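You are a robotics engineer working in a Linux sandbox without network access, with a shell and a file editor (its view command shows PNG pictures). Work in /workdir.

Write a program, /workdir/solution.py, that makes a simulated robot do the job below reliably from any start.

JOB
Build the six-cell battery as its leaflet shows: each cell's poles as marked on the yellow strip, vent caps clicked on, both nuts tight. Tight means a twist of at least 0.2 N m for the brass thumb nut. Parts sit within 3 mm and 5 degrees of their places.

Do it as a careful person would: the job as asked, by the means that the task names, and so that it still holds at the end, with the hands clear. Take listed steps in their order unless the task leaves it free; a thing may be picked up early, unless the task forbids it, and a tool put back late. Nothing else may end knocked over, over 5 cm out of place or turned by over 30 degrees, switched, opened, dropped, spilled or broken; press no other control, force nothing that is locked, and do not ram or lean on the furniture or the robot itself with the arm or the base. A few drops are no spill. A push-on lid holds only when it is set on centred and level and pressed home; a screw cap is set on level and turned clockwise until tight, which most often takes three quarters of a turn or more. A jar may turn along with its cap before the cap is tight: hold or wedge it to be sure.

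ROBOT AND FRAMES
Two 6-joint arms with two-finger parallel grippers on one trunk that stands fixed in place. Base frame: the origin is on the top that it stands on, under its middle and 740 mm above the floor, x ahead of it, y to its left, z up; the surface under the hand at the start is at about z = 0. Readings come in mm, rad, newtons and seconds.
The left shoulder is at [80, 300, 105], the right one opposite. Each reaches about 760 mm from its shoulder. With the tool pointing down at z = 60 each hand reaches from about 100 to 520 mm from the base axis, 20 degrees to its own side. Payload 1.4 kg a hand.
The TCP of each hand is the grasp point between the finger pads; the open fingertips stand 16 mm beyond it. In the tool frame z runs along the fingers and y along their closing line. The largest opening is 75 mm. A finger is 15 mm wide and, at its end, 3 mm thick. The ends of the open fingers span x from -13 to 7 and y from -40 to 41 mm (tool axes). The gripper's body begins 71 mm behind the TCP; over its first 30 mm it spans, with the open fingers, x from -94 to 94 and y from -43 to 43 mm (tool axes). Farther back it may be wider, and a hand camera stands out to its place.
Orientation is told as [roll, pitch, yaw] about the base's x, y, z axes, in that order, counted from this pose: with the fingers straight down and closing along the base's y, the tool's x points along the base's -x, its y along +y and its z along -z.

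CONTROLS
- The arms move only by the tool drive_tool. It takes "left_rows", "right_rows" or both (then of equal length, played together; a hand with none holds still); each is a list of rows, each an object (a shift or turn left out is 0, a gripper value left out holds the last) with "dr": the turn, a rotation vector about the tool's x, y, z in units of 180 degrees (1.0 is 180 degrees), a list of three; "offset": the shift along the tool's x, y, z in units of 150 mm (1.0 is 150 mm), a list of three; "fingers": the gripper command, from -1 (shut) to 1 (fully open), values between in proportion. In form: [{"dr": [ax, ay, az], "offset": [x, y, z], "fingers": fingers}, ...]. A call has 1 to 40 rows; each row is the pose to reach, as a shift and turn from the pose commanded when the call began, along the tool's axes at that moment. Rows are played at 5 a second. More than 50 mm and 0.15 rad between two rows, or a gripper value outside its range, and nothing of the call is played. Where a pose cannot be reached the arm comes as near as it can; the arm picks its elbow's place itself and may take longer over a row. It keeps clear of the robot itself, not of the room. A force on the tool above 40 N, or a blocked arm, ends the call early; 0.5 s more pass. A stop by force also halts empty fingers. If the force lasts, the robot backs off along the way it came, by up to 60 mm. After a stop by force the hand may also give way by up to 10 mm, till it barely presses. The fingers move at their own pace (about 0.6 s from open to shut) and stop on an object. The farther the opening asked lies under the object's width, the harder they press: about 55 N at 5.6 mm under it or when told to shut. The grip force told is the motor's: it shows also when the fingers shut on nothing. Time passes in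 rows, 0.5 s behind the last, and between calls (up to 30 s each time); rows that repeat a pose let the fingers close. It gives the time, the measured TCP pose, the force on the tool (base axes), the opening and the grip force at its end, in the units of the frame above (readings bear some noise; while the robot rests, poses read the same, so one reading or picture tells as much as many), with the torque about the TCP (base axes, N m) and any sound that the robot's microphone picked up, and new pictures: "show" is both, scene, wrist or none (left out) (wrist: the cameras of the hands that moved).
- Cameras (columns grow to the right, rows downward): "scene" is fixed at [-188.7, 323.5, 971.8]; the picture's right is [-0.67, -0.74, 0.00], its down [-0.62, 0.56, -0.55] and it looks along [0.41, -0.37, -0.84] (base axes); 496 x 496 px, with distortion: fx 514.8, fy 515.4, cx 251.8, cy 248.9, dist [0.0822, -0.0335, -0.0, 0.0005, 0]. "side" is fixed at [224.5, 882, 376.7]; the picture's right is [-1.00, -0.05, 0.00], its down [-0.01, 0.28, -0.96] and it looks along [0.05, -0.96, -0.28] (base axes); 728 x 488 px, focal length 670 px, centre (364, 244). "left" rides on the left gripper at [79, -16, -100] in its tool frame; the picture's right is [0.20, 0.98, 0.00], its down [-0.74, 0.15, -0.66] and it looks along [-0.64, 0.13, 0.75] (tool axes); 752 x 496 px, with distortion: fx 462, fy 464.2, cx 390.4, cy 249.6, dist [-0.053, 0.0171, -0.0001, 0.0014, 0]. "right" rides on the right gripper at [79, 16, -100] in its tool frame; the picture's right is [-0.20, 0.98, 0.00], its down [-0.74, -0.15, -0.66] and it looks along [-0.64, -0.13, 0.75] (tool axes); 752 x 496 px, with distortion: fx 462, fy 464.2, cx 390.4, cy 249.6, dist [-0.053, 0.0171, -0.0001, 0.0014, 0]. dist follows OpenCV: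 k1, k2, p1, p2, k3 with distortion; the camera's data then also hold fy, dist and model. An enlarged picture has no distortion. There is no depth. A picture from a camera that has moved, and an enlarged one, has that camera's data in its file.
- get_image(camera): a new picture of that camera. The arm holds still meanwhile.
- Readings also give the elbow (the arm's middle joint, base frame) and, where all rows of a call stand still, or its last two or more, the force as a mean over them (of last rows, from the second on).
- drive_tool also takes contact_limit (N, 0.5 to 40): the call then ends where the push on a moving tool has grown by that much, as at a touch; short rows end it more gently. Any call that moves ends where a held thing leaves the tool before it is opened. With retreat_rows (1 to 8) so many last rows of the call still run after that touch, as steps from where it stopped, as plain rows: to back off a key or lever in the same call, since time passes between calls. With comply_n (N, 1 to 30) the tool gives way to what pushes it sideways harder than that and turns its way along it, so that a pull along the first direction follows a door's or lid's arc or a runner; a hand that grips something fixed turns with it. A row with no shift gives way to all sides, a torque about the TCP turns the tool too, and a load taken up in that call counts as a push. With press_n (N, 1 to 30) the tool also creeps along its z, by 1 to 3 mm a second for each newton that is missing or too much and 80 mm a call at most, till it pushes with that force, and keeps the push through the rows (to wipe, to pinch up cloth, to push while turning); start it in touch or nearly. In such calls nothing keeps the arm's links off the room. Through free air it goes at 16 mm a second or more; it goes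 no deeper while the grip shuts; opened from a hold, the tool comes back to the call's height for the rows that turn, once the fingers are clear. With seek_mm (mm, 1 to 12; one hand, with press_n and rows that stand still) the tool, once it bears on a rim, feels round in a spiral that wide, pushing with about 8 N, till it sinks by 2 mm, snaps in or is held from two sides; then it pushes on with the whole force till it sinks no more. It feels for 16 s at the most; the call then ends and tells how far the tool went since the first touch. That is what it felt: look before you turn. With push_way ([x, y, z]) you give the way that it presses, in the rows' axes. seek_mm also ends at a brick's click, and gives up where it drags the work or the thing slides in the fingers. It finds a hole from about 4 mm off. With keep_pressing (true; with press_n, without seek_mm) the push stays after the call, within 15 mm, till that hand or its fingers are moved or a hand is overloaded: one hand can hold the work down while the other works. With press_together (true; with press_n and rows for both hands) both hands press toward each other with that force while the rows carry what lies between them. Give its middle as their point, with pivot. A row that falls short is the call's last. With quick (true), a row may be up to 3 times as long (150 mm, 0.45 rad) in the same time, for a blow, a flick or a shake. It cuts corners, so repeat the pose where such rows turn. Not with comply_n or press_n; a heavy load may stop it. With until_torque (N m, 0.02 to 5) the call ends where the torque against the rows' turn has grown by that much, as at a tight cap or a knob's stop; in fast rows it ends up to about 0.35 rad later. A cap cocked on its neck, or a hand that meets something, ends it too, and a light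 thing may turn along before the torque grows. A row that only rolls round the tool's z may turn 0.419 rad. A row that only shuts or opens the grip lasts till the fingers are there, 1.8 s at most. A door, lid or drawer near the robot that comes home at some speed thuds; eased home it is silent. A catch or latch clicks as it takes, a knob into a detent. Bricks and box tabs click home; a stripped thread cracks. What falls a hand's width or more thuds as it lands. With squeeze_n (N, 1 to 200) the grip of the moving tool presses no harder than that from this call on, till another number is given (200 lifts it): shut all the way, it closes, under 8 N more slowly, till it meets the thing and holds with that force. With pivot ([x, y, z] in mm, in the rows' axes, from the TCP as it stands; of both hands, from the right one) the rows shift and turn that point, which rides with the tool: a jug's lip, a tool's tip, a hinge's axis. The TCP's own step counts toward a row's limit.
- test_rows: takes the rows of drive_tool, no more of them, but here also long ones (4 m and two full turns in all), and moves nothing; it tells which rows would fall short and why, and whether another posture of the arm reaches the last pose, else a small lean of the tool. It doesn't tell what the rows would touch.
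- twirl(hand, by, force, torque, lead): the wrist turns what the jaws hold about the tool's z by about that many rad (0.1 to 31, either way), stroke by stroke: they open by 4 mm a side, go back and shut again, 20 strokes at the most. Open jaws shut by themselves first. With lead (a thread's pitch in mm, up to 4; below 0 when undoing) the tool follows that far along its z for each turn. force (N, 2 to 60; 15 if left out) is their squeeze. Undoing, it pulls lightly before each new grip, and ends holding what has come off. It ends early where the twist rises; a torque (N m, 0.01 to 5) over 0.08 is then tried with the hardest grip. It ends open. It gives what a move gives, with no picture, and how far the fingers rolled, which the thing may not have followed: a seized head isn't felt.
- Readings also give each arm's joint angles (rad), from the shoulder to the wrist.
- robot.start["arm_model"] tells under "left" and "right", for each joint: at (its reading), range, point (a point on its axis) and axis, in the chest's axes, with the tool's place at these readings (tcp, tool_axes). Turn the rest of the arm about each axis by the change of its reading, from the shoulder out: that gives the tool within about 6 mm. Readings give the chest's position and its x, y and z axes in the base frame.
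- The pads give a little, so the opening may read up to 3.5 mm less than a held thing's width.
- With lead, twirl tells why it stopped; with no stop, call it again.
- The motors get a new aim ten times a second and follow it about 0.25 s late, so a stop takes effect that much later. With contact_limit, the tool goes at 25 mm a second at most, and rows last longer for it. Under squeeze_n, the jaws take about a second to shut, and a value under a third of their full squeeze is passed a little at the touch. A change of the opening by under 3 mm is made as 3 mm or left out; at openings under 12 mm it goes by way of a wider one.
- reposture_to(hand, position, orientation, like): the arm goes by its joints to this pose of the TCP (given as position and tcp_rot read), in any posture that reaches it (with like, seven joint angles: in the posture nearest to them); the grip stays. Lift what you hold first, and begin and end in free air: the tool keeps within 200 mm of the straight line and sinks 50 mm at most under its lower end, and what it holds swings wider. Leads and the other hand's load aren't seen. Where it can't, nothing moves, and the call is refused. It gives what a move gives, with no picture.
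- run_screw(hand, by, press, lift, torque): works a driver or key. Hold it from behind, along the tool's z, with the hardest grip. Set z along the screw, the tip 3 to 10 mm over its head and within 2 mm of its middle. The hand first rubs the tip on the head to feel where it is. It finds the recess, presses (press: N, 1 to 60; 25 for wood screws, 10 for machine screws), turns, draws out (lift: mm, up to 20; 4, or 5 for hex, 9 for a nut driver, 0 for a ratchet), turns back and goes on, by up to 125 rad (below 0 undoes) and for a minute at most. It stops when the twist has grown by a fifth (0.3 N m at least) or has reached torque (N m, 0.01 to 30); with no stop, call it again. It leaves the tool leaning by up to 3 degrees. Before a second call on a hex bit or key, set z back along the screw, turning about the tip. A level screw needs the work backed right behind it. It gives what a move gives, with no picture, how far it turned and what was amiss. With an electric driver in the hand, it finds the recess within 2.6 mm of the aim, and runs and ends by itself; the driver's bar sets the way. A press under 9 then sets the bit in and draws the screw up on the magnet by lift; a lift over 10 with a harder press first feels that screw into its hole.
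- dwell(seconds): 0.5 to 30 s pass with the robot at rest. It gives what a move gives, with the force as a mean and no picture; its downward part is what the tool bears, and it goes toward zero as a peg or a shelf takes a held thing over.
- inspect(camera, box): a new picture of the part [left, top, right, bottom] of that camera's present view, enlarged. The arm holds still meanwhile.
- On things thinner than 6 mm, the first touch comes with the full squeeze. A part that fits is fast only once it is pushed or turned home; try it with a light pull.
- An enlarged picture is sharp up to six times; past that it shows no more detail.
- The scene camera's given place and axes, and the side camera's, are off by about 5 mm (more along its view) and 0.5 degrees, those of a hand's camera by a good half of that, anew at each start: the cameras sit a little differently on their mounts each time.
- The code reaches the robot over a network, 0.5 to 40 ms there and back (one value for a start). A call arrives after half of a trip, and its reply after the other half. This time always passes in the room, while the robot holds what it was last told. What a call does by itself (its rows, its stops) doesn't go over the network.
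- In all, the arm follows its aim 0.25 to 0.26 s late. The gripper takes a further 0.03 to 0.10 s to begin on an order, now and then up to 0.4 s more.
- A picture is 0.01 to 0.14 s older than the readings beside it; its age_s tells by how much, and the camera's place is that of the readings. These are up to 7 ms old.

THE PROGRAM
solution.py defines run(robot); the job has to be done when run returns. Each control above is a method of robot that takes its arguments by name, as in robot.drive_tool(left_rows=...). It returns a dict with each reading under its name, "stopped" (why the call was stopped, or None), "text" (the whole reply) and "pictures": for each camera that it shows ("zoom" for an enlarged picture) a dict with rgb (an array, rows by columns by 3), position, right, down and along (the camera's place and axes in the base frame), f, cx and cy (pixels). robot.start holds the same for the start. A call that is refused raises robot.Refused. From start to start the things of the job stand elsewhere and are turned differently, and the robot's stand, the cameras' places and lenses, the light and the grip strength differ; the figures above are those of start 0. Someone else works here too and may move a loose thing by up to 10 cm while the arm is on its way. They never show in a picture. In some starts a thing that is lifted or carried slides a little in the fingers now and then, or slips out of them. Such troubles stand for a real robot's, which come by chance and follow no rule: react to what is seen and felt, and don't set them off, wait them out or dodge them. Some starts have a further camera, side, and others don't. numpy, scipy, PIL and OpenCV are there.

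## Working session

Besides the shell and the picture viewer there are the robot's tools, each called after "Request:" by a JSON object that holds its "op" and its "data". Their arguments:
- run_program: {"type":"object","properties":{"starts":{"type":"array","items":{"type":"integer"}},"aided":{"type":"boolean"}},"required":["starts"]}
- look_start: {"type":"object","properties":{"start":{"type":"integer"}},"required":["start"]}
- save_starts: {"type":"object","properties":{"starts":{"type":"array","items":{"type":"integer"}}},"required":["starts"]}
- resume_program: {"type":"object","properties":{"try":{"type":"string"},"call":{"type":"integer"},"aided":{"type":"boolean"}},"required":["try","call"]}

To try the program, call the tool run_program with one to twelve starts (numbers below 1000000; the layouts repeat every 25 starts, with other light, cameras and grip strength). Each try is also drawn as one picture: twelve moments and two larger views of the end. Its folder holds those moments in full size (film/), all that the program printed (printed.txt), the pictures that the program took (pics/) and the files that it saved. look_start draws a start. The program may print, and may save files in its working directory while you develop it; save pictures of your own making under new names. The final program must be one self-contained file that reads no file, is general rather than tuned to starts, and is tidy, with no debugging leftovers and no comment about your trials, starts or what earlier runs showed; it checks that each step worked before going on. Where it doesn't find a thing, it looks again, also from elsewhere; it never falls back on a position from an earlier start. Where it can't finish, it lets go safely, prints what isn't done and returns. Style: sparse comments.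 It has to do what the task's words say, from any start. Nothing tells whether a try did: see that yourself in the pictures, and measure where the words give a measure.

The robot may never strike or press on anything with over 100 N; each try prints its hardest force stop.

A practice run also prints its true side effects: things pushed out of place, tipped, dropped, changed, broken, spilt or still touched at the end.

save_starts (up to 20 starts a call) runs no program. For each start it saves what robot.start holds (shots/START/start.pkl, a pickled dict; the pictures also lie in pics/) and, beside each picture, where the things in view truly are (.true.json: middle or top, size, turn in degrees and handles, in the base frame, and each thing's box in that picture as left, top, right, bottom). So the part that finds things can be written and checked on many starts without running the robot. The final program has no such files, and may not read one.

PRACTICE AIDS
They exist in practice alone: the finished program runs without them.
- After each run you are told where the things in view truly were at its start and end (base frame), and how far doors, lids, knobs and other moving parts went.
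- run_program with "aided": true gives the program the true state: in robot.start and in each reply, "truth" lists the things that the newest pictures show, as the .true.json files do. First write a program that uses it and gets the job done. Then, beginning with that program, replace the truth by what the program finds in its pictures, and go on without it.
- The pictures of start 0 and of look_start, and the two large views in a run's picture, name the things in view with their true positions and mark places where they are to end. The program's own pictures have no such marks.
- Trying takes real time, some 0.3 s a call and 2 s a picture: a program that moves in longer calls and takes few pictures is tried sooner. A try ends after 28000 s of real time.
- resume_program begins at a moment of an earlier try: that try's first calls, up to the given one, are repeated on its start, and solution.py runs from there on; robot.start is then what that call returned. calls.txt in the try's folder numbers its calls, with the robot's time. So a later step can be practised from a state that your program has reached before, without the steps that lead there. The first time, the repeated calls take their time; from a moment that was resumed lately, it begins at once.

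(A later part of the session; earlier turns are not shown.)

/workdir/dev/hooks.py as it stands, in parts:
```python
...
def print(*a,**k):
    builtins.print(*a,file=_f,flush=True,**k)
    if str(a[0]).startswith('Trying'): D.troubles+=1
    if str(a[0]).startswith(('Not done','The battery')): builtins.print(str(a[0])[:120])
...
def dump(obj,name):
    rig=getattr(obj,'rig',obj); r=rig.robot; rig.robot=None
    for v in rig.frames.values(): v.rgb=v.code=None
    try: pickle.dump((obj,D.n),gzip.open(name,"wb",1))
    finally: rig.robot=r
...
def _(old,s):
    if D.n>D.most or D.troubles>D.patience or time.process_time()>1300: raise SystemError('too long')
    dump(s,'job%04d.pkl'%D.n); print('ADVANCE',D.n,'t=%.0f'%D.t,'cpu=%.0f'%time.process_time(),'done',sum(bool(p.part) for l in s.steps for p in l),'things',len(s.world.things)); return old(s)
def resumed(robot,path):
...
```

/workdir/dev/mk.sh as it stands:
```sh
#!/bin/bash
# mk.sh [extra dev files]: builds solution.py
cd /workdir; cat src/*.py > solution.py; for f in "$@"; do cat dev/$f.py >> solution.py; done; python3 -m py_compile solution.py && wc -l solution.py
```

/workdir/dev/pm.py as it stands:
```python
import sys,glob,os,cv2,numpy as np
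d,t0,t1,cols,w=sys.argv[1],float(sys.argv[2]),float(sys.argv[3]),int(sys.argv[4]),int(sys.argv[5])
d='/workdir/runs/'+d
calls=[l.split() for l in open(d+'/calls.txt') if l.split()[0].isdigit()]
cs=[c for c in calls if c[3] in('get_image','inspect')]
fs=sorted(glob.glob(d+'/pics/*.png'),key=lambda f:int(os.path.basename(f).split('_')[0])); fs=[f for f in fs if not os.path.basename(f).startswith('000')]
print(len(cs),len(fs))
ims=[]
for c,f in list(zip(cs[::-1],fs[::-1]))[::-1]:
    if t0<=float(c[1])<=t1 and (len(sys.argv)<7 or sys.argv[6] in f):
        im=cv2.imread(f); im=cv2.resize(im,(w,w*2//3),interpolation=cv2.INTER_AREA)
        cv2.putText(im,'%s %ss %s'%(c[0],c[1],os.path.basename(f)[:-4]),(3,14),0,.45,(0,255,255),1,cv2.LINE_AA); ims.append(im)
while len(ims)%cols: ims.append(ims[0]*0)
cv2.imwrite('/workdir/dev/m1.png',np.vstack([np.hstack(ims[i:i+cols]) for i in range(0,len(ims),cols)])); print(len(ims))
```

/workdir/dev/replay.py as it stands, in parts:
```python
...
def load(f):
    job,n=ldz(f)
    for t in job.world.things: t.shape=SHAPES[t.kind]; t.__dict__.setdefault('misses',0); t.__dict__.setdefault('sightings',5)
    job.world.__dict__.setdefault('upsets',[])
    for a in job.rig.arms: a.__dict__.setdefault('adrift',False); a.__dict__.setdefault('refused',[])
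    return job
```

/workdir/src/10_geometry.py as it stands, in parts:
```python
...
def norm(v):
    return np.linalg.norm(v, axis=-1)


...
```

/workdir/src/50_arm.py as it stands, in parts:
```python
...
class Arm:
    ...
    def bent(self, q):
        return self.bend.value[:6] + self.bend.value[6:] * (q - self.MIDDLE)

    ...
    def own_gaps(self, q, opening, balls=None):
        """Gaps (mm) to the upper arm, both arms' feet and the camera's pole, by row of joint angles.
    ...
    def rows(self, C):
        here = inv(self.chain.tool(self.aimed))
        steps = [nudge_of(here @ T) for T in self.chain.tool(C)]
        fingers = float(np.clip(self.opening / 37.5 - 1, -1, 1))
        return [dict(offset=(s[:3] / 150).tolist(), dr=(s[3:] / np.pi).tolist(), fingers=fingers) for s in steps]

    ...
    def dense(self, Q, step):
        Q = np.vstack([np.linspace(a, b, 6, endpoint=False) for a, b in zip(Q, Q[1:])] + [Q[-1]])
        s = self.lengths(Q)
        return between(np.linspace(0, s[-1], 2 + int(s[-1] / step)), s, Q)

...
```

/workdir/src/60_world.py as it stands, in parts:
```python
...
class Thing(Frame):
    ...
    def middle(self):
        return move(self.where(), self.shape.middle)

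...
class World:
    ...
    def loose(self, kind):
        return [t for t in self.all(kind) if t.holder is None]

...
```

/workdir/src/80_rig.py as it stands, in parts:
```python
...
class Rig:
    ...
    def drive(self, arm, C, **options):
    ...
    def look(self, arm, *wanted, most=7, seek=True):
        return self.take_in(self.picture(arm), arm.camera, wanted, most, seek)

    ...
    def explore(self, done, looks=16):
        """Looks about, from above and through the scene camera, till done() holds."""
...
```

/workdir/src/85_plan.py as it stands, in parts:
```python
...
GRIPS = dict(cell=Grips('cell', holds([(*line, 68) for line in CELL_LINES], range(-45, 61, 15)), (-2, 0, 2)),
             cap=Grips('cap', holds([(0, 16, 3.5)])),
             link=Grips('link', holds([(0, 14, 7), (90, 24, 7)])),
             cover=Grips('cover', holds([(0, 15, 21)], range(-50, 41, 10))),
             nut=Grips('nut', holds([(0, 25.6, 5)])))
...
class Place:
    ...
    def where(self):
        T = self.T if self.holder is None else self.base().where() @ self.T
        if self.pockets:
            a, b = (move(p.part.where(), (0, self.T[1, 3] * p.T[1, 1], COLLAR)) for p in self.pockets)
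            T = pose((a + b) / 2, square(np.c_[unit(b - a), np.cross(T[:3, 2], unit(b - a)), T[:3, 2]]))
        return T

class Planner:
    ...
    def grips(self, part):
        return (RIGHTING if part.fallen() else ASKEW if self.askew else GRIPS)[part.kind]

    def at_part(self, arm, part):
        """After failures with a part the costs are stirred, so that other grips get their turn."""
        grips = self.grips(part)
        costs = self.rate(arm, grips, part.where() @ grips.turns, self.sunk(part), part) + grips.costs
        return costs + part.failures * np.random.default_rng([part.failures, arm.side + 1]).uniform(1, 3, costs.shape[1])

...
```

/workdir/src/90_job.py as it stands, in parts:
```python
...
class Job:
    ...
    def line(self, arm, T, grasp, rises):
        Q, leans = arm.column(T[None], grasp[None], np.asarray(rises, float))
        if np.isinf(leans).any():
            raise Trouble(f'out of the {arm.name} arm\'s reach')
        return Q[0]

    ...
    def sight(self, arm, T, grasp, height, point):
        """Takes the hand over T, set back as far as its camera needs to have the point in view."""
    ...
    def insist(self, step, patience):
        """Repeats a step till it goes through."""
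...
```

Request:
{"op": "run_program", "data": {"starts": [267,263,264,270,272,257]}}

```text
start 267: the program ran to its end; ended at 1108 s after 490 calls; force stops 0; side effects: none; picture: runs/050_start267/film.png
truly, at the start (base frame, mm): blue cell carrier middle [250.0, -32.0, 72.0], turned -177.0 degrees; wet cell middle [125.0, -177.0, 53.0], turned -89.0 degrees; wet cell middle [339.0, 181.0, 53.0], turned -64.0 degrees; wet cell middle [268.0, 88.0, 53.0], turned -21.0 degrees; wet cell middle [52.0, 94.0, 53.0], turned -26.0 degrees; wet cell middle [302.0, -227.0, 53.0], turned 174.0 degrees; wet cell middle [481.0, 163.0, 53.0], turned 77.0 degrees; cell link middle [132.0, -561.0, 12.0], turned -174.0 degrees; cell link middle [420.0, -445.0, 12.0], turned -108.0 degrees; cell link middle [330.0, -129.0, 12.0], turned -106.0 degrees; cell link middle [307.0, -459.0, 12.0], turned -162.0 degrees; cell link middle [206.0, -247.0, 12.0], turned -78.0 degrees; clear cover middle [468.0, -43.0, 20.0], turned 90.0 degrees; vent cap middle [466.0, -482.0, 8.0], turned -56.0 degrees; vent cap middle [396.0, -324.0, 8.0], turned 43.0 degrees; vent cap middle [52.0, -442.0, 8.0], turned -82.0 degrees
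truly, at the end (base frame, mm): blue cell carrier middle [250.0, -32.0, 72.0], turned -177.0 degrees; wet cell middle [313.0, -28.0, 61.0], turned 3.0 degrees; wet cell middle [187.0, -36.0, 61.0], turned -177.0 degrees; wet cell middle [229.0, -33.0, 61.0], turned 3.0 degrees; wet cell middle [355.0, -26.0, 61.0], turned -177.0 degrees; wet cell middle [271.0, -31.0, 61.0], turned -177.0 degrees; wet cell middle [145.0, -38.0, 61.0], turned 3.0 degrees; cell link middle [132.0, -561.0, 12.0], turned -174.0 degrees; cell link middle [420.0, -445.0, 12.0], turned -108.0 degrees; cell link middle [330.0, -129.0, 12.0], turned -106.0 degrees; cell link middle [307.0, -459.0, 12.0], turned -162.0 degrees; cell link middle [206.0, -247.0, 12.0], turned -78.0 degrees; clear cover middle [468.0, -43.0, 20.0], turned 90.0 degrees; vent cap middle [187.0, -36.0, 106.0], turned 63.0 degrees; vent cap middle [145.0, -38.0, 106.0], turned 138.0 degrees; vent cap middle [52.0, -442.0, 8.0], turned -82.0 degrees
Trying again: the left arm was stopped: stopped in row 6 (left hand): the held thing left the tool; the commanded pose is now the measured one
Trying again: the right arm fell short of its aim
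Trying again: the right arm fell short of its aim
Trying again: the right arm fell short of its aim
Trying again: the right arm fell short of its aim
Trying again: the right arm fell short of its aim
Trying again: the right arm fell short of its aim
Trying again: the right arm fell short of its aim
Trying again: the right arm fell short of its aim
Trying again: the right arm fell short of its aim
Trying again: the right arm fell short of its aim
Trying again: the right arm fell short of its aim
Trying again: the right arm fell short of its aim
Trying again: the right arm fell short of its aim
Trying again: the right arm fell short of its aim
Giving up: the right arm fell short of its aim
Not done: vent cap 2 is not in place; link 1-2 is not in place; link 3-4 is not in place; link 5-6 is not in place; link 2-3 is not in place; link 4-5 is not in place; the cover is not in place; thumb nut 1 is not in place; thumb nut 2 is not in place; thumb nut 1 is not tight; thumb nut 2 is not tight

start 263: the program ran to its end; ended at 1643 s after 926 calls; force stops 0; side effects: none; picture: runs/050_start263/film.png
truly, at the start (base frame, mm): blue cell carrier middle [308.0, -144.0, 72.0], turned -92.0 degrees; wet cell middle [233.0, 122.0, 53.0], turned 38.0 degrees; wet cell middle [59.0, 138.0, 53.0], turned -104.0 degrees; wet cell middle [95.0, -75.0, 53.0], turned -118.0 degrees; wet cell middle [237.0, 53.0, 53.0], turned 76.0 degrees; wet cell middle [407.0, 144.0, 53.0], turned 68.0 degrees; wet cell middle [497.0, 198.0, 53.0], turned 63.0 degrees; cell link middle [152.0, -476.0, 12.0], turned 110.0 degrees; cell link middle [455.0, -438.0, 12.0], turned -87.0 degrees; cell link middle [460.0, -543.0, 12.0], turned 26.0 degrees; cell link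 middle [229.0, -411.0, 12.0], turned 7.0 degrees; cell link middle [91.0, -174.0, 12.0], turned 29.0 degrees; clear cover middle [484.0, -188.0, 20.0], turned -91.0 degrees; vent cap middle [134.0, -303.0, 8.0], turned 27.0 degrees; vent cap middle [380.0, -284.0, 8.0], turned 31.0 degrees; vent cap middle [428.0, -253.0, 8.0], turned 139.0 degrees
truly, at the end (base frame, mm): blue cell carrier middle [308.0, -144.0, 72.0], turned -92.0 degrees; wet cell middle [305.0, -249.0, 60.0], turned 88.0 degrees; wet cell middle [311.0, -39.0, 61.0], turned -92.0 degrees; wet cell middle [309.0, -123.0, 61.0], turned -92.0 degrees; wet cell middle [306.0, -206.0, 60.0], turned -92.0 degrees; wet cell middle [310.0, -81.0, 61.0], turned 88.0 degrees; wet cell middle [308.0, -165.0, 60.0], turned 88.0 degrees; cell link middle [290.0, -185.0, 112.0], turned -90.0 degrees; cell link middle [326.0, -144.0, 112.0], turned 87.0 degrees; cell link middle [327.0, -60.0, 113.0], turned 89.0 degrees; cell link middle [323.0, -228.0, 112.0], turned 88.0 degrees; cell link middle [292.0, -101.0, 113.0], turned -91.0 degrees; clear cover middle [309.0, -143.0, 144.0], turned -92.0 degrees; vent cap middle [305.0, -249.0, 106.0], turned 145.0 degrees; vent cap middle [308.0, -165.0, 106.0], turned 1.0 degrees; vent cap middle [310.0, -81.0, 106.0], turned 53.0 degrees
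Trying again: no way to take the cap as it now lies
Trying again: the cap is not under the hand
The battery is built.

start 264: the program ran to its end; ended at 1873 s after 1158 calls; force stops 0; side effects: none; picture: runs/050_start264/film.png
truly, at the start (base frame, mm): blue cell carrier middle [346.0, -60.0, 72.0], turned -102.0 degrees; wet cell middle [227.0, -18.0, 53.0], turned 169.0 degrees; wet cell middle [140.0, -9.0, 53.0], turned 123.0 degrees; wet cell middle [436.0, 256.0, 53.0], turned 150.0 degrees; wet cell middle [571.0, 250.0, 53.0], turned -34.0 degrees; wet cell middle [308.0, 161.0, 53.0], turned -109.0 degrees; wet cell middle [77.0, 99.0, 53.0], turned 123.0 degrees; cell link middle [79.0, -115.0, 12.0], turned -47.0 degrees; cell link middle [470.0, -421.0, 12.0], turned -12.0 degrees; cell link middle [385.0, -279.0, 12.0], turned -148.0 degrees; cell link middle [542.0, -388.0, 12.0], turned 57.0 degrees; cell link middle [165.0, -439.0, 12.0], turned -130.0 degrees; clear cover middle [479.0, -47.0, 20.0], turned -90.0 degrees; vent cap middle [187.0, -157.0, 8.0], turned 141.0 degrees; vent cap middle [462.0, -324.0, 8.0], turned -24.0 degrees; vent cap middle [130.0, -338.0, 8.0], turned -160.0 degrees
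truly, at the end (base frame, mm): blue cell carrier middle [346.0, -60.0, 72.0], turned -102.0 degrees; wet cell middle [332.0, -122.0, 60.0], turned -102.0 degrees; wet cell middle [323.0, -163.0, 60.0], turned 77.0 degrees; wet cell middle [359.0, 2.0, 60.0], turned 78.0 degrees; wet cell middle [368.0, 43.0, 61.0], turned -102.0 degrees; wet cell middle [350.0, -40.0, 60.0], turned -102.0 degrees; wet cell middle [341.0, -81.0, 60.0], turned 77.0 degrees; cell link middle [380.0, 19.0, 113.0], turned -102.0 degrees; cell link middle [345.0, -146.0, 112.0], turned 78.0 degrees; cell link middle [362.0, -64.0, 113.0], turned -102.0 degrees; cell link middle [319.0, -97.0, 112.0], turned 78.0 degrees; cell link middle [337.0, -15.0, 112.0], turned 78.0 degrees; clear cover middle [346.0, -59.0, 144.0], turned -102.0 degrees; vent cap middle [323.0, -163.0, 106.0], turned 158.0 degrees; vent cap middle [350.0, -40.0, 106.0], turned -67.0 degrees; vent cap middle [368.0, 43.0, 106.0], turned 68.0 degrees
Trying again: the right arm was stopped: stopped in row 6 (right hand): the held thing left the tool; the commanded pose is now the measured one
Trying again: the link is not under the hand
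Trying again: link 1-2 does not go in
The battery is built.

start 270: the program ran to its end; ended at 685 s after 316 calls; force stops 0; side effects: none; picture: runs/050_start270/film.png
truly, at the start (base frame, mm): blue cell carrier middle [340.0, -102.0, 72.0], turned -87.0 degrees; wet cell middle [364.0, 223.0, 53.0], turned 55.0 degrees; wet cell middle [22.0, 115.0, 53.0], turned -124.0 degrees; wet cell middle [194.0, -82.0, 53.0], turned 155.0 degrees; wet cell middle [196.0, 66.0, 53.0], turned 37.0 degrees; wet cell middle [438.0, 257.0, 53.0], turned 40.0 degrees; wet cell middle [569.0, 211.0, 53.0], turned -99.0 degrees; cell link middle [469.0, -486.0, 12.0], turned 173.0 degrees; cell link middle [178.0, -181.0, 12.0], turned -113.0 degrees; cell link middle [90.0, -450.0, 12.0], turned -144.0 degrees; cell link middle [173.0, -319.0, 12.0], turned 43.0 degrees; cell link middle [447.0, -323.0, 12.0], turned 81.0 degrees; clear cover middle [475.0, -55.0, 20.0], turned -90.0 degrees; vent cap middle [416.0, -137.0, 8.0], turned 99.0 degrees; vent cap middle [386.0, -416.0, 8.0], turned 99.0 degrees; vent cap middle [92.0, -131.0, 8.0], turned -29.0 degrees
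truly, at the end (base frame, mm): blue cell carrier middle [340.0, -102.0, 72.0], turned -87.0 degrees; wet cell middle [337.0, -39.0, 61.0], turned 93.0 degrees; wet cell middle [346.0, -206.0, 61.0], turned 93.0 degrees; wet cell middle [339.0, -81.0, 61.0], turned -87.0 degrees; wet cell middle [343.0, -165.0, 61.0], turned -87.0 degrees; wet cell middle [334.0, 3.0, 61.0], turned -87.0 degrees; wet cell middle [127.0, -248.0, 16.0], turned -116.0 degrees; cell link middle [469.0, -486.0, 12.0], turned 173.0 degrees; cell link middle [186.0, -129.0, 12.0], turned -99.0 degrees; cell link middle [90.0, -450.0, 12.0], turned -144.0 degrees; cell link middle [173.0, -319.0, 12.0], turned 43.0 degrees; cell link middle [447.0, -323.0, 12.0], turned 81.0 degrees; clear cover middle [475.0, -55.0, 20.0], turned -90.0 degrees; vent cap middle [386.0, -416.0, 8.0], turned 99.0 degrees; vent cap middle [92.0, -131.0, 8.0], turned -29.0 degrees; vent cap middle [265.0, -254.0, 8.0], turned -164.0 degrees
Trying again: the left arm was stopped: stopped in row 5 (left hand): the held thing left the tool; the commanded pose is now the measured one
Trying again: the left arm was stopped: stopped in row 5 (left hand): the held thing left the tool; the commanded pose is now the measured one
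Trying again: the right arm was stopped: stopped in row 8 (right hand): the held thing left the tool; the commanded pose is now the measured one
Trying again: no cell can be brought to its place
Trying again: no cell can be brought to its place
Trying again: no cell can be brought to its place
Trying again: no cell can be brought to its place
Trying again: no cell can be brought to its place
Trying again: no cell can be brought to its place
Trying again: no cell can be brought to its place
Trying again: no cell can be brought to its place
Trying again: no cell can be brought to its place
Trying again: no cell can be brought to its place
Trying again: no cell can be brought to its place
Trying again: no cell can be brought to its place
Trying again: no cell can be brought to its place
Giving up: no cell can be brought to its place
Not done: cell 4 is not in place; vent cap 1 is not in place; vent cap 2 is not in place; vent cap 3 is not in place; vent cap 4 is not in place; vent cap 5 is not in place; vent cap 6 is not in place; link 1-2 is not in place; link 3-4 is not in place; link 5-6 is not in place; link 2-3 is not in place; link 4-5 is not in place; the cover is not in place; thumb nut 1 is not in place; thumb nut 2 is not in place; thumb nut 1 is not tight; thumb nut 2 is not tight

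start 272: the program ran to its end; ended at 1661 s after 996 calls; force stops 0; side effects: none; picture: runs/050_start272/film.png
truly, at the start (base frame, mm): blue cell carrier middle [357.0, -206.0, 72.0], turned -97.0 degrees; wet cell middle [184.0, 68.0, 53.0], turned -101.0 degrees; wet cell middle [593.0, 51.0, 53.0], turned 83.0 degrees; wet cell middle [395.0, 91.0, 53.0], turned 38.0 degrees; wet cell middle [165.0, 182.0, 53.0], turned -116.0 degrees; wet cell middle [569.0, 114.0, 53.0], turned 93.0 degrees; wet cell middle [495.0, 202.0, 53.0], turned 89.0 degrees; cell link middle [194.0, -547.0, 12.0], turned 33.0 degrees; cell link middle [448.0, -454.0, 12.0], turned 102.0 degrees; cell link middle [225.0, -116.0, 12.0], turned -41.0 degrees; cell link middle [123.0, -418.0, 12.0], turned -51.0 degrees; cell link middle [328.0, -447.0, 12.0], turned 74.0 degrees; clear cover middle [480.0, -138.0, 20.0], turned -97.0 degrees; vent cap middle [185.0, -207.0, 8.0], turned -7.0 degrees; vent cap middle [439.0, -547.0, 8.0], turned -112.0 degrees; vent cap middle [184.0, -410.0, 8.0], turned -109.0 degrees
truly, at the end (base frame, mm): blue cell carrier middle [357.0, -206.0, 72.0], turned -97.0 degrees; wet cell middle [370.0, -102.0, 61.0], turned -97.0 degrees; wet cell middle [344.0, -310.0, 60.0], turned 83.0 degrees; wet cell middle [360.0, -186.0, 61.0], turned -97.0 degrees; wet cell middle [349.0, -269.0, 60.0], turned -97.0 degrees; wet cell middle [354.0, -227.0, 60.0], turned 83.0 degrees; wet cell middle [365.0, -144.0, 61.0], turned 83.0 degrees; cell link middle [334.0, -246.0, 112.0], turned 83.0 degrees; cell link middle [385.0, -125.0, 113.0], turned -98.0 degrees; cell link middle [375.0, -208.0, 112.0], turned 82.0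 degrees; cell link middle [345.0, -162.0, 113.0], turned -96.0 degrees; cell link middle [364.0, -292.0, 112.0], turned 83.0 degrees; clear cover middle [359.0, -207.0, 144.0], turned -97.0 degrees; vent cap middle [360.0, -186.0, 106.0], turned 15.0 degrees; vent cap middle [344.0, -310.0, 106.0], turned -17.0 degrees; vent cap middle [354.0, -227.0, 106.0], turned 12.0 degrees
Trying again: the right arm was stopped: stopped in row 24 (right hand): the held thing left the tool; the commanded pose is now the measured one
Trying again: the left arm fell short of its aim
The battery is built.

start 257: the program ran to its end; ended at 1910 s after 959 calls; force stops 0; side effects: none; picture: runs/050_start257/film.png
truly, at the start (base frame, mm): blue cell carrier middle [321.0, 27.0, 72.0], turned -87.0 degrees; wet cell middle [206.0, 60.0, 53.0], turned -87.0 degrees; wet cell middle [485.0, 324.0, 53.0], turned 160.0 degrees; wet cell middle [400.0, 241.0, 53.0], turned -4.0 degrees; wet cell middle [218.0, 250.0, 53.0], turned 168.0 degrees; wet cell middle [214.0, 461.0, 53.0], turned 89.0 degrees; wet cell middle [514.0, 420.0, 53.0], turned 62.0 degrees; cell link middle [281.0, -242.0, 12.0], turned -80.0 degrees; cell link middle [97.0, -104.0, 12.0], turned 33.0 degrees; cell link middle [402.0, -179.0, 12.0], turned 117.0 degrees; cell link middle [475.0, -209.0, 12.0], turned 147.0 degrees; cell link middle [267.0, -343.0, 12.0], turned 171.0 degrees; clear cover middle [477.0, 112.0, 20.0], turned -86.0 degrees; vent cap middle [226.0, 14.0, 8.0], turned -51.0 degrees; vent cap middle [589.0, -277.0, 8.0], turned -7.0 degrees; vent cap middle [340.0, -190.0, 8.0], turned -123.0 degrees
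truly, at the end (base frame, mm): blue cell carrier middle [321.0, 27.0, 72.0], turned -87.0 degrees; wet cell middle [320.0, 48.0, 60.0], turned -87.0 degrees; wet cell middle [318.0, 90.0, 61.0], turned 93.0 degrees; wet cell middle [316.0, 132.0, 61.0], turned -88.0 degrees; wet cell middle [322.0, 6.0, 60.0], turned 93.0 degrees; wet cell middle [324.0, -36.0, 60.0], turned -87.0 degrees; wet cell middle [326.0, -78.0, 60.0], turned 93.0 degrees; cell link middle [338.0, 29.0, 112.0], turned -86.0 degrees; cell link middle [334.0, 111.0, 113.0], turned 92.0 degrees; cell link middle [302.0, 68.0, 112.0], turned 94.0 degrees; cell link middle [343.0, -56.0, 112.0], turned -88.0 degrees; cell link middle [306.0, -15.0, 112.0], turned -87.0 degrees; clear cover middle [322.0, 26.0, 144.0], turned -87.0 degrees; vent cap middle [322.0, 6.0, 106.0], turned -52.0 degrees; vent cap middle [320.0, 48.0, 106.0], turned -43.0 degrees; vent cap middle [318.0, 90.0, 106.0], turned -63.0 degrees
Trying again: the left arm was stopped: stopped in row 14 (left hand): the held thing left the tool; the commanded pose is now the measured one
Trying again: the cap does not lie as it did
Trying again: the cap does not lie as it did
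Trying again: the cap does not lie as it did
Trying again: the cap does not lie as it did
Trying again: the cap does not lie as it did
Trying again: the cap does not lie as it did
Trying again: the cap does not lie as it did
Trying again: the cap does not lie as it did
Trying again: the cap does not lie as it did
Trying again: the cap does not lie as it did
Trying again: the cap does not lie as it did
Trying again: the cap does not lie as it did
The battery is built.
```

```bash
cd /workdir; python3 dev/pm.py 050_start267 740 1110 8 235; cp dev/m1.png dev/m2.png; python3 dev/pm.py 050_start270 380 690 8 235; sed -n 425,470p runs/050_start267/calls.txt | awk '{printf "%s %s %s; ",$1,$2,$4}'; grep -n -B6 -A3 "fell short" runs/046_start192/log.txt | cut -c1-170 | tail -40
```

```text
157 157
24
115 115
48
425 731.5 reposture_to; 426 737.1 drive_tool; 427 737.1 get_image; 428 738.8 drive_tool; 429 741.3 drive_tool; 430 741.3 get_image; 431 751.1 reposture_to; 432 757.0 drive_tool; 433 757.0 get_image; 434 758.3 drive_tool; 435 761.7 drive_tool; 436 761.7 get_image; 437 792.5 reposture_to; 438 799.2 drive_tool; 439 799.2 get_image; 440 805.5 drive_tool; 441 808.6 drive_tool; 442 808.7 get_image; 443 817.8 reposture_to; 444 820.2 drive_tool; 445 820.2 get_image; 446 822.3 drive_tool; 447 825.5 drive_tool; 448 825.5 get_image; 449 856.3 reposture_to; 450 858.9 drive_tool; 451 858.9 get_image; 452 866.4 drive_tool; 453 869.2 drive_tool; 454 869.2 get_image; 455 899.9 reposture_to; 456 902.5 drive_tool; 457 902.6 get_image; 458 910.0 drive_tool; 459 912.1 drive_tool; 460 912.2 get_image; 461 942.9 reposture_to; 462 945.5 drive_tool; 463 945.6 get_image; 464 953.3 drive_tool; 465 955.9 drive_tool; 466 955.9 get_image; 467 986.6 reposture_to; 468 989.2 drive_tool; 469 989.3 get_image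; 470 995.5 drive_tool; 355-  insert 448-458 0.3s vent cap 6 True off [0.73 0.41 3.11 0.  ] rel [ 0.7  -0.22  0.41] F [-0.6 -1.7 -0.5] q [ 1.19 -0.06  1.89  1.09  0.14  0.45]
356-   look 462 W car=86 cel=82 cel=80 cap=60
357-  check 461-463 0.3s vent cap 6 off [0.48 1.1  0.64 0.  ] rel [ 0.1  -0.47  1.1 ]
358-ADVANCE 463 t=866 cpu=221 done 10 things 22
359-  choose 463-463 1.2s cost 5.2 right cap at [  52. -444.] -> ['vent cap 1', 'vent cap 3']
360-   look 465 W cap=92
361:Trying again: the right arm fell short of its aim
362-RECOVER 466 874.3 [('right', array([  55., -445.,   55.]), 37.8)]
363-   look 468 W lin=92 cap=92
364-ADVANCE 468 t=877 cpu=223 done 10 things 22
--
380-   look 494 W car=73 cov=85 cel=94 cap=89
381-   look 496 W car=65 cov=84 cel=97 cap=83
382-  check 493-496 0.5s vent cap 1 off [0.51 0.37 2.13 0.  ] rel [0.5  0.09 0.37]
383-ADVANCE 496 t=914 cpu=228 done 11 things 22
384-  choose 496-496 0.5s cost 8.9 right cap at [  54. -444.] -> ['vent cap 3']
385-   look 498 W lin=88 cap=89 lin!16 lin!40
386:Trying again: the right arm fell short of its aim
387-RECOVER 499 922.4 [('right', array([  50., -447.,   57.]), 38.2)]
388-   look 501 W lin=89 cap=91
389-ADVANCE 501 t=925 cpu=229 done 11 things 22
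390-  choose 501-501 5.3s cost 12.8 right cap at [  52. -443.] -> ['vent cap 3']
391-   look 504 W lin=90 cap=94
392-   look 506 W lin=77 cap=91
393-   settle 506 0 [ 1.4 -0.2  0.  -0.2  0.1 -1. ] -> [ 1.4 -0.2  0.  -0.2  0.1 -1. ] True
394:Trying again: the right arm fell short of its aim
395-RECOVER 507 937.1 [('right', array([  52., -444.,   36.]), 38.2)]
396-   look 509 W lin=93 cap=96
397-ADVANCE 509 t=939 cpu=236 done 11 things 22
398-  choose 509-509 6.4s cost 14.4 right cap at [  53. -444.] -> ['vent cap 3']
399-   look 512 W lin=93 cap=80
400:Trying again: the right arm fell short of its aim
401-RECOVER 513 951.3 [('right', array([  36., -450.,   65.]), 38.2)]
402-   look 515 W lin=83 cap=82 lin!24
403-Traceback (most recent call last):
```

View /workdir/dev/m2.png

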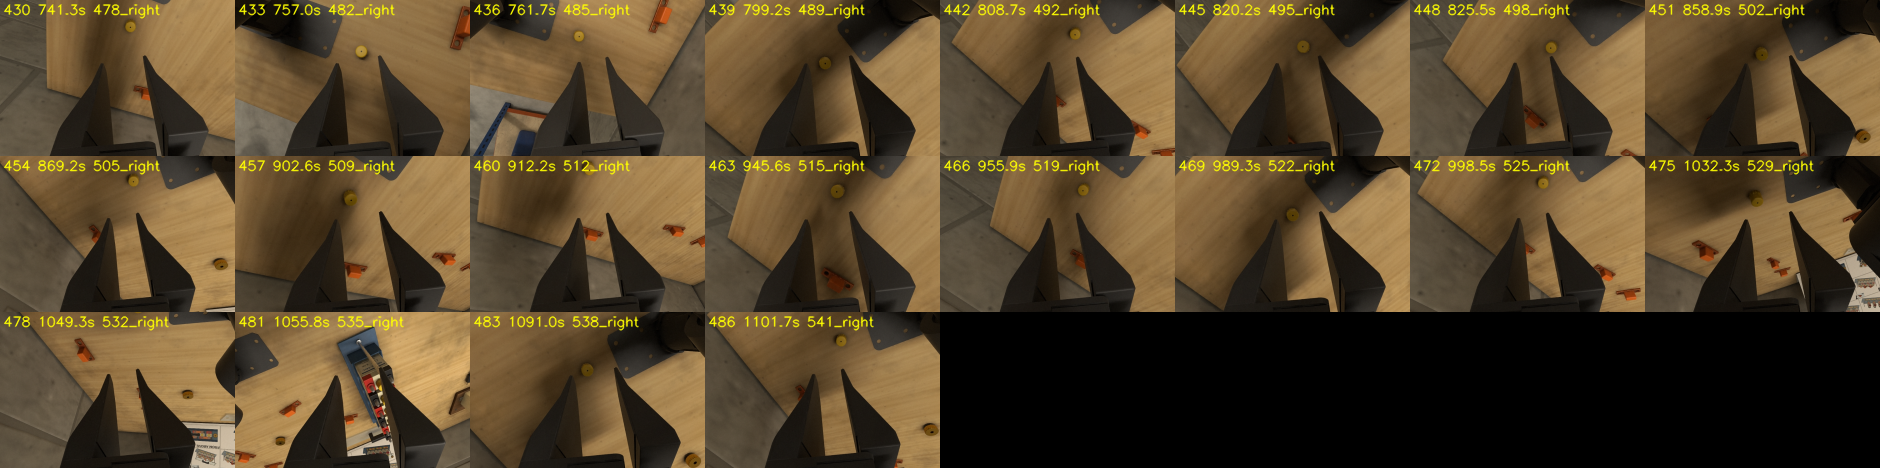

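View /workdir/dev/m1.png

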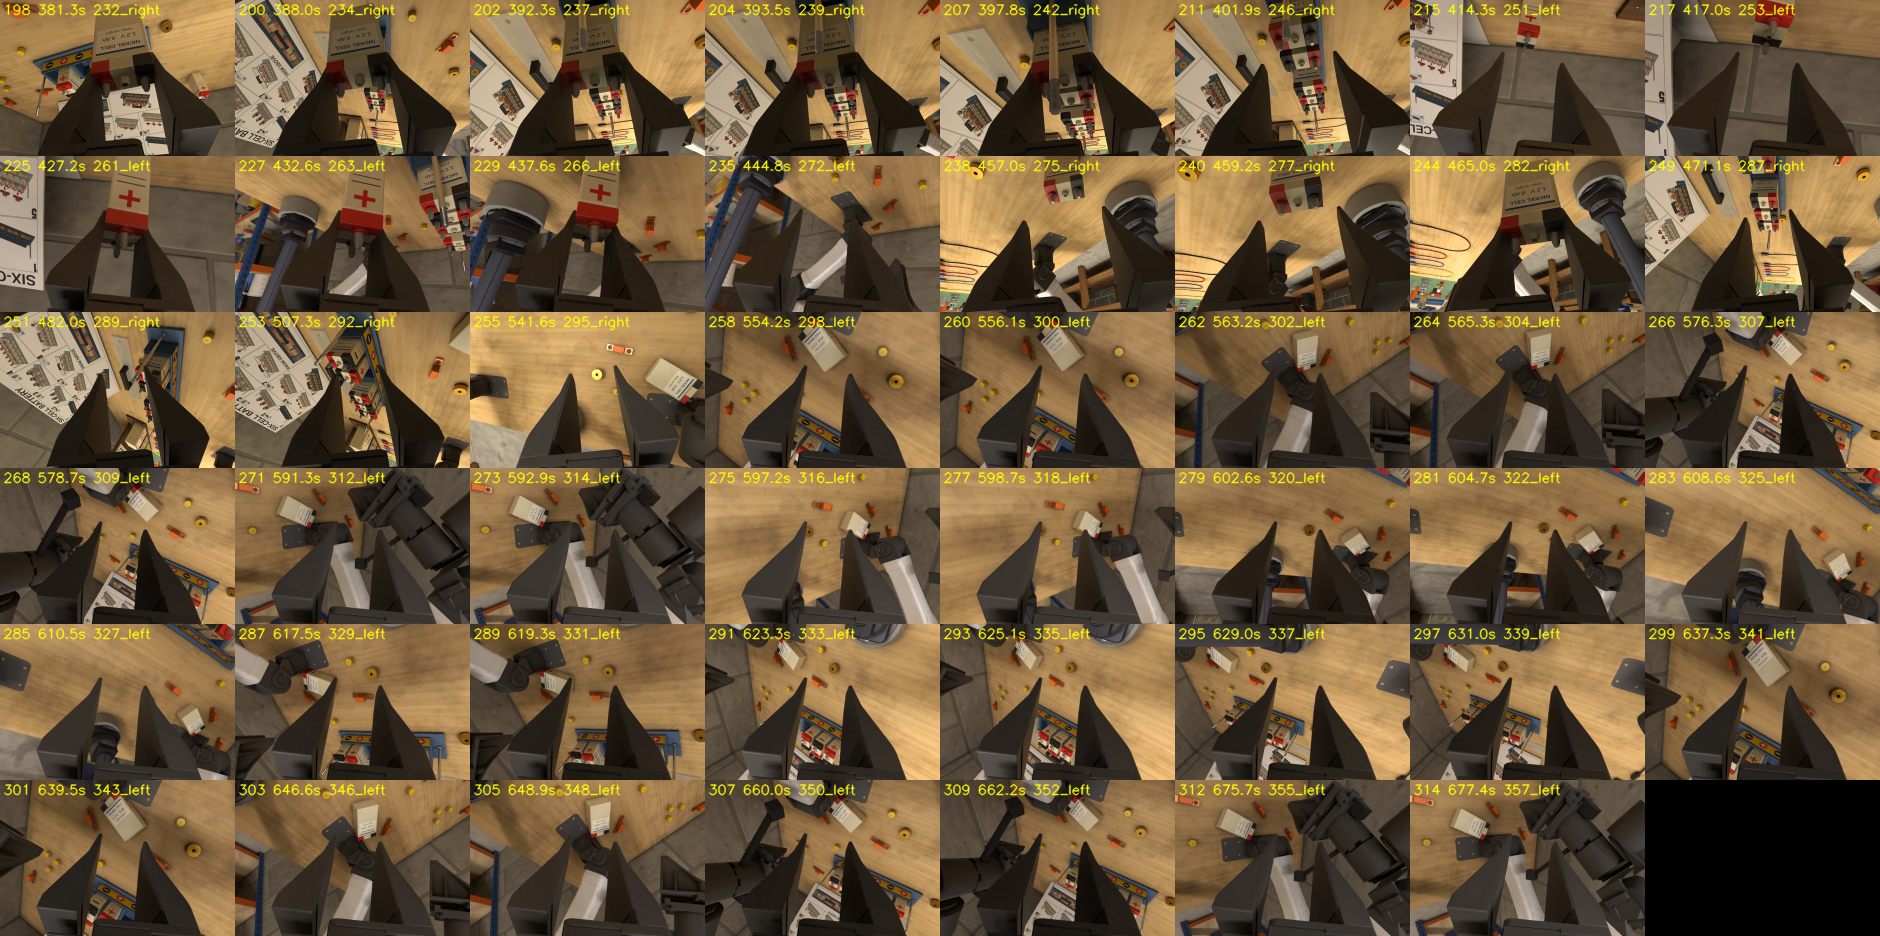

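```bash
cd /workdir; cat > dev/r_t.py <<'E'
def run(robot):
    D.save=False; D.verbose=False
    job=Job(Spy(robot)); rig=job.rig; W=job.world; P=job.planner; arm=rig.arms[1]
    job.insist(rig.survey,3); job.insist(job.lay_out,3)
    near=lambda:[t for t in W.loose('cap') if norm(t.middle()[:2]-(52,-442))<40]
    rig.explore(near); part=near()[0]
    c=P.at_part(arm,part); s,g=np.unravel_index(c.argmin(),c.shape); G=GRIPS['cap']; arm.opening=38.
    job.sight(arm,part.where()@G.turns[s],G.poses[g],62,part.middle()); rig.look(arm,part)
    dump(job,'job%04d.pkl'%D.n); print('AT',D.n,arm.q,part.middle(),arm.bent(arm.q),arm.stand.T[:3,3],arm.chain.base,arm.chain.low,arm.chain.high)
    out=[]; P.spare=4.
    for askew in (False,True):
        P.askew=askew; G=P.grips(part); c=P.at_part(arm,part); order=np.argsort(c.ravel())[:int(np.isfinite(c).sum())]
        print('n',len(order))
        for i in order[::1+len(order)//45]:
            s,g=np.unravel_index(i,c.shape); Q=job.line(arm,part.where()@G.turns[s],G.poses[g],[60,45,30,17,8,0])
            way=arm.dense(np.array([arm.q,Q[0]]),2.5)[1:][:30]; C=np.vstack([way,Q[1:]])
            try: t=robot.test_rows(right_rows=arm.rows(C))['text']
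            except robot.Refused as e: t='REFUSED '+str(e)
            out.append((C,t)); print('%.1f'%c[s,g],'tilt',G.tilts[g],'rows',len(C),Q[-1],arm.own_gaps(Q,38.).round(),t[:420].replace('\n',' | '))
    pickle.dump(out,open('tests.pkl','wb'))
E
dev/mk.sh hooks r_t
```

```text
2699 solution.py
```

Request:
{"op": "run_program", "data": {"starts": [267], "aided": true}}

```text
start 267: the program ran to its end; ended at 97 s after 87 calls; force stops 0; side effects: none; picture: runs/051_start267/film.png
truly, at the start (base frame, mm): blue cell carrier middle [250.0, -32.0, 72.0], turned -177.0 degrees; wet cell middle [125.0, -177.0, 53.0], turned -89.0 degrees; wet cell middle [339.0, 181.0, 53.0], turned -64.0 degrees; wet cell middle [268.0, 88.0, 53.0], turned -21.0 degrees; wet cell middle [52.0, 94.0, 53.0], turned -26.0 degrees; wet cell middle [302.0, -227.0, 53.0], turned 174.0 degrees; wet cell middle [481.0, 163.0, 53.0], turned 77.0 degrees; cell link middle [132.0, -561.0, 12.0], turned -174.0 degrees; cell link middle [420.0, -445.0, 12.0], turned -108.0 degrees; cell link middle [330.0, -129.0, 12.0], turned -106.0 degrees; cell link middle [307.0, -459.0, 12.0], turned -162.0 degrees; cell link middle [206.0, -247.0, 12.0], turned -78.0 degrees; clear cover middle [468.0, -43.0, 20.0], turned 90.0 degrees; vent cap middle [466.0, -482.0, 8.0], turned -56.0 degrees; vent cap middle [396.0, -324.0, 8.0], turned 43.0 degrees; vent cap middle [52.0, -442.0, 8.0], turned -82.0 degrees
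truly, at the end (base frame, mm): blue cell carrier middle [250.0, -32.0, 72.0], turned -177.0 degrees; wet cell middle [125.0, -177.0, 53.0], turned -89.0 degrees; wet cell middle [339.0, 181.0, 53.0], turned -64.0 degrees; wet cell middle [268.0, 88.0, 53.0], turned -21.0 degrees; wet cell middle [52.0, 94.0, 53.0], turned -26.0 degrees; wet cell middle [302.0, -227.0, 53.0], turned 174.0 degrees; wet cell middle [481.0, 163.0, 53.0], turned 77.0 degrees; cell link middle [132.0, -561.0, 12.0], turned -174.0 degrees; cell link middle [420.0, -445.0, 12.0], turned -108.0 degrees; cell link middle [330.0, -129.0, 12.0], turned -106.0 degrees; cell link middle [307.0, -459.0, 12.0], turned -162.0 degrees; cell link middle [206.0, -247.0, 12.0], turned -78.0 degrees; clear cover middle [468.0, -43.0, 20.0], turned 90.0 degrees; vent cap middle [466.0, -482.0, 8.0], turned -56.0 degrees; vent cap middle [396.0, -324.0, 8.0], turned 43.0 degrees; vent cap middle [52.0, -442.0, 8.0], turned -82.0 degrees
```

```bash
cd /workdir; grep -A200 "^AT" runs/051_start267/log.txt | cut -c1-420 | head -34
```

```text
AT 34 [-1.76 -0.1   2.18  1.37  0.07 -0.27] [  53.75 -441.77    7.86] [ 0.    0.01 -0.   -0.05  0.01 -0.06] [  47.39 -303.4   105.18] [  60. -300.  105.] [-2.58 -1.54  0.03 -1.54 -1.54 -2.06] [3.02 2.06 3.05 1.54 1.54 2.06]
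n 11
1.5 tilt -15 rows 9 [-1.26 -0.03  2.36  1.1  -0.12  0.46] [12.  1.  1.  1.  1.  1.] right hand would fall short: row 6, 7, 8, 9 (row 6: the arm would meet the robot's body; short by 13.0 mm and 0.0 rad; another posture of the arm reaches the last pose)
1.5 tilt -15 rows 6 [-1.67  0.01  2.32  1.11  0.04 -0.16] [14.  5.  6.  6.  6.  6.] every row is in reach
2.3 tilt -30 rows 11 [-0.96  0.12  2.36  1.16 -0.31  0.62] [14.  4.  2.  2.  1. -1.] right hand would fall short: row 8, 9, 10, 11 (row 8: the arm would meet the robot's body; short by 5.0 mm and 0.0 rad; another posture of the arm reaches the last pose)
2.3 tilt -30 rows 9 [-1.2   0.24  2.21  1.24 -0.19  0.37] [18.  6.  3.  3.  3.  3.] right hand would fall short: row 6, 7, 8, 9 (row 6: the arm would meet the robot's body; short by 4.0 mm and 0.0 rad; another posture of the arm reaches the last pose)
2.4 tilt -15 rows 6 [-1.86 -0.07  2.39  1.08  0.12 -0.48] [10. -3. -3. -3. -3. -3.] right hand would fall short: row 3, 4, 5, 6 (row 3: the arm would meet the robot's body; short by 18.0 mm and 0.0 rad; no clear posture reaches the last pose from here)
2.8 tilt -30 rows 7 [-1.95  0.19  2.26  1.2   0.21 -0.36] [14.  2. -2. -2. -2. -2.] right hand would fall short: row 4, 5, 6, 7 (row 4: the arm would meet the robot's body; short by 10.0 mm and 0.0 rad; another posture of the arm reaches the last pose)
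3.0 tilt -15 rows 11 [-1.07 -0.14  2.46  1.07 -0.19  0.79] [10.  0. -1. -1. -4. -7.] right hand would fall short: row 8, 9, 10, 11 (row 8: the arm would meet the robot's body; short by 15.0 mm and 0.0 rad; no clear posture reaches the last pose from here)
5.3 tilt -45 rows 11 [-0.89  0.38  2.25  1.27 -0.4   0.48] [16.  7.  5.  5.  4.  3.] every row is in reach
7.2 tilt -45 rows 7 [-2.    0.45  2.13  1.34  0.28 -0.25] [13.  5.  0.  0.  0.  0.] right hand would fall short: row 4, 5, 6, 7 (row 4: the arm would meet the robot's body; short by 5.0 mm and 0.0 rad; another posture of the arm reaches the last pose)
10.0 tilt 0 rows 9 [-1.36 -0.3   2.51  0.98 -0.02  0.58] [ 5.  0. -1. -3. -5. -6.] right hand would fall short: row 5, 6, 7, 8, 9 (row 5: the arm would meet the robot's body; short by 6.0 mm and 0.0 rad; no clear posture reaches the last pose from here; it does with the tool turned by [0.192, 0.192, 0.0] rad about the base axes)
14.5 tilt -45 rows 9 [-2.29  0.3   2.34  1.21  0.44 -0.44] [11.  1. -2. -4. -6. -9.] right hand would fall short: row 6, 7, 8, 9 (row 6: the arm would meet the robot's body; short by 14.0 mm and 0.0 rad; no clear posture reaches the last pose from here)
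n 378
2.7 tilt 0 rows 7 [-1.44 -0.19  2.44  1.02 -0.19 -0.4 ] [14.  6.  6.  6.  7.  7.] every row is in reach
3.4 tilt -22 rows 10 [-1.23  0.14  2.27  1.21 -0.1   0.72] [17.  6.  1.  1.  1.  2.] right hand would fall short: row 7, 8, 9, 10 (row 7: the arm would meet the robot's body; short by 5.0 mm and 0.0 rad; another posture of the arm reaches the last pose)
3.7 tilt 0 rows 12 [-1.3  -0.21  2.46  1.12  0.05  1.3 ] [10. -1. -1. -2. -3. -4.] right hand would fall short: row 9, 10, 11, 12 (row 9: the arm would meet the robot's body; short by 15.0 mm and 0.0 rad; no clear posture reaches the last pose from here)
4.1 tilt -15 rows 8 [-1.6   0.06  2.29  1.14  0.1   0.33] [17.  8.  7.  7.  6.  4.] every row is in reach
4.3 tilt -38 rows 10 [-0.96  0.3   2.26  1.23 -0.39  0.25] [15.  6.  3.  3.  3.  3.] right hand would fall short: row 7, 8, 9, 10 (row 7: the arm would meet the robot's body; short by 5.0 mm and 0.0 rad; another posture of the arm reaches the last pose)
4.5 tilt -22 rows 9 [-1.22  0.12  2.28  1.16 -0.24  0.09] [12.  5.  5.  5.  4.  2.] every row is in reach
5.2 tilt -30 rows 7 [-1.86  0.26  2.2   1.27  0.11 -0.52] [17.  7. -1. -1. -1. -1.] right hand would fall short: row 4, 5, 6, 7 (row 4: the arm would meet the robot's body; short by 4.0 mm and 0.0 rad; no clear posture reaches the last pose from here; it does with the tool turned by [-0.244, 0.035, -0.052] rad about the base axes)
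6.4 tilt 0 rows 11 [-1.44 -0.01  2.32  1.21  0.14  1.2 ] [17.  3. -0. -0. -0. -0.] right hand would fall short: row 8, 9, 10, 11 (row 8: the arm would meet the robot's body; short by 8.0 mm and 0.0 rad; another posture of the arm reaches the last pose)
6.9 tilt 10 rows 7 [-1.37 -0.1   2.38  1.15 -0.35 -1.  ] [19.  5. -0. -0. -0. -0.] right hand would fall short: row 4, 5, 6, 7 (row 4: the arm would meet the robot's body; short by 7.0 mm and 0.0 rad; no clear posture reaches the last pose from here)
7.5 tilt 10 rows 8 [-1.45 -0.07  2.35  1.2  -0.3  -1.18] [19.  4. -3. -3. -3. -3.] right hand would fall short: row 5, 6, 7, 8 (row 5: the arm would meet the robot's body; short by 8.0 mm and 0.0 rad; no clear posture reaches the last pose from here)
7.7 tilt -22 rows 10 [-1.   -0.01  2.41  1.08 -0.33  0.39] [11.  1.  0. -2. -4. -6.] right hand would fall short: row 7, 8, 9, 10 (row 7: the arm would meet the robot's body; short by 13.0 mm and 0.0 rad; no clear posture reaches the last pose from here; it does with the tool turned by [0.122, 0.227, -0.035] rad about the base axes)
8.3 tilt 34 rows 12 [-1.86  0.01  2.33  1.33  0.48  1.87] [10.  1.  0.  0.  0.  1.] right hand would fall short: row 9, 10, 11, 12 (row 9: the arm would meet the robot's body; short by 11.0 mm and 0.052 rad; another posture of the arm reaches the last pose)
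8.6 tilt 34 rows 9 [-1.17  0.01  2.34  1.32 -0.53 -1.73] [12.  3. -2. -2. -2. -2.] right hand would fall short: row 6, 7, 8, 9 (row 6: the arm would meet the robot's body; short by 7.0 mm and 0.035 rad; no clear posture reaches the last pose from here)
9.0 tilt -37 rows 7 [-1.99  0.33  2.18  1.27  0.24 -0.3 ] [15.  6.  3.  3.  3.  3.] every row is in reach
9.5 tilt 20 rows 10 [-1.56 -0.01  2.31  1.34 -0.23 -1.84] [10.  1. -4. -4. -4. -4.] right hand would fall short: row 7, 8, 9, 10 (row 7: the arm would meet the robot's body; short by 9.0 mm and 0.07 rad; no clear posture reaches the last pose from here)
9.9 tilt -15 rows 10 [-1.37  0.15  2.23  1.25  0.04  0.91] [21.  9.  2.  2.  2.  2.] right hand would fall short: row 8, 9, 10 (row 8: the arm would meet the robot's body; short by 14.0 mm and 0.0 rad; another posture of the arm reaches the last pose)
10.5 tilt -30 rows 10 [-1.3   0.29  2.16  1.29 -0.08  0.54] [20. 10.  4.  4.  4.  4.] every row is in reach
10.7 tilt -15 rows 7 [-1.43  0.15  2.22  1.22 -0.21 -0.5 ] [21. 14.  8.  8.  8.  8.] every row is in reach
11.0 tilt -32 rows 7 [-1.97  0.25  2.21  1.22  0.22 -0.33] [16.  5.  4.  4.  4.  4.] every row is in reach
11.6 tilt -32 rows 10 [-1.1   0.27  2.2   1.23 -0.23  0.43] [19.  9.  8.  8.  8.  8.] every row is in reach
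```

```bash
cd /workdir; cat > dev/r_t.py <<'E'
def run(robot):
    D.save=False; D.verbose=False
    job=resumed(robot,'/workdir/runs/051_start267/job0034.pkl'); rig=job.rig; arm=rig.arms[1]
    out=pickle.load(open('/workdir/runs/051_start267/tests.pkl','rb'))[:30]; res=[[] for _ in out]
    for actual,asked in ((38,24),(24,24),(24,38)):
        arm.opening=actual; rig.drive(arm,[arm.aimed]*3); arm.opening=asked
        for r,(C,t) in zip(res,out): r.append('ok' if 'every row' in robot.test_rows(right_rows=arm.rows(C))['text'] else '--')
    for r,(C,t) in zip(res,out): print('T','ok' if 'every row' in t else '--',*r,'%.1f %.1f %.1f'%tuple(arm.own_gaps(C[-6:],w).min() for w in (38.,24.,60.)))
E
dev/mk.sh hooks r_t
```

```text
2687 solution.py
```

Request:
{"op": "resume_program", "data": {"try": "051_start267", "call": 34, "aided": true}}

```text
start 267: the program ran to its end; ended at 90 s after 93 calls; force stops 0; side effects: none; picture: runs/052_start267/film.png
truly, at the start (base frame, mm): blue cell carrier middle [250.0, -32.0, 72.0], turned -177.0 degrees; wet cell middle [125.0, -177.0, 53.0], turned -89.0 degrees; wet cell middle [339.0, 181.0, 53.0], turned -64.0 degrees; wet cell middle [268.0, 88.0, 53.0], turned -21.0 degrees; wet cell middle [52.0, 94.0, 53.0], turned -26.0 degrees; wet cell middle [302.0, -227.0, 53.0], turned 174.0 degrees; wet cell middle [481.0, 163.0, 53.0], turned 77.0 degrees; cell link middle [132.0, -561.0, 12.0], turned -174.0 degrees; cell link middle [420.0, -445.0, 12.0], turned -108.0 degrees; cell link middle [330.0, -129.0, 12.0], turned -106.0 degrees; cell link middle [307.0, -459.0, 12.0], turned -162.0 degrees; cell link middle [206.0, -247.0, 12.0], turned -78.0 degrees; clear cover middle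 [468.0, -43.0, 20.0], turned 90.0 degrees; vent cap middle [466.0, -482.0, 8.0], turned -56.0 degrees; vent cap middle [396.0, -324.0, 8.0], turned 43.0 degrees; vent cap middle [52.0, -442.0, 8.0], turned -82.0 degrees
truly, at the end (base frame, mm): blue cell carrier middle [250.0, -32.0, 72.0], turned -177.0 degrees; wet cell middle [125.0, -177.0, 53.0], turned -89.0 degrees; wet cell middle [339.0, 181.0, 53.0], turned -64.0 degrees; wet cell middle [268.0, 88.0, 53.0], turned -21.0 degrees; wet cell middle [52.0, 94.0, 53.0], turned -26.0 degrees; wet cell middle [302.0, -227.0, 53.0], turned 174.0 degrees; wet cell middle [481.0, 163.0, 53.0], turned 77.0 degrees; cell link middle [132.0, -561.0, 12.0], turned -174.0 degrees; cell link middle [420.0, -445.0, 12.0], turned -108.0 degrees; cell link middle [330.0, -129.0, 12.0], turned -106.0 degrees; cell link middle [307.0, -459.0, 12.0], turned -162.0 degrees; cell link middle [206.0, -247.0, 12.0], turned -78.0 degrees; clear cover middle [468.0, -43.0, 20.0], turned 90.0 degrees; vent cap middle [466.0, -482.0, 8.0], turned -56.0 degrees; vent cap middle [396.0, -324.0, 8.0], turned 43.0 degrees; vent cap middle [52.0, -442.0, 8.0], turned -82.0 degrees
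```

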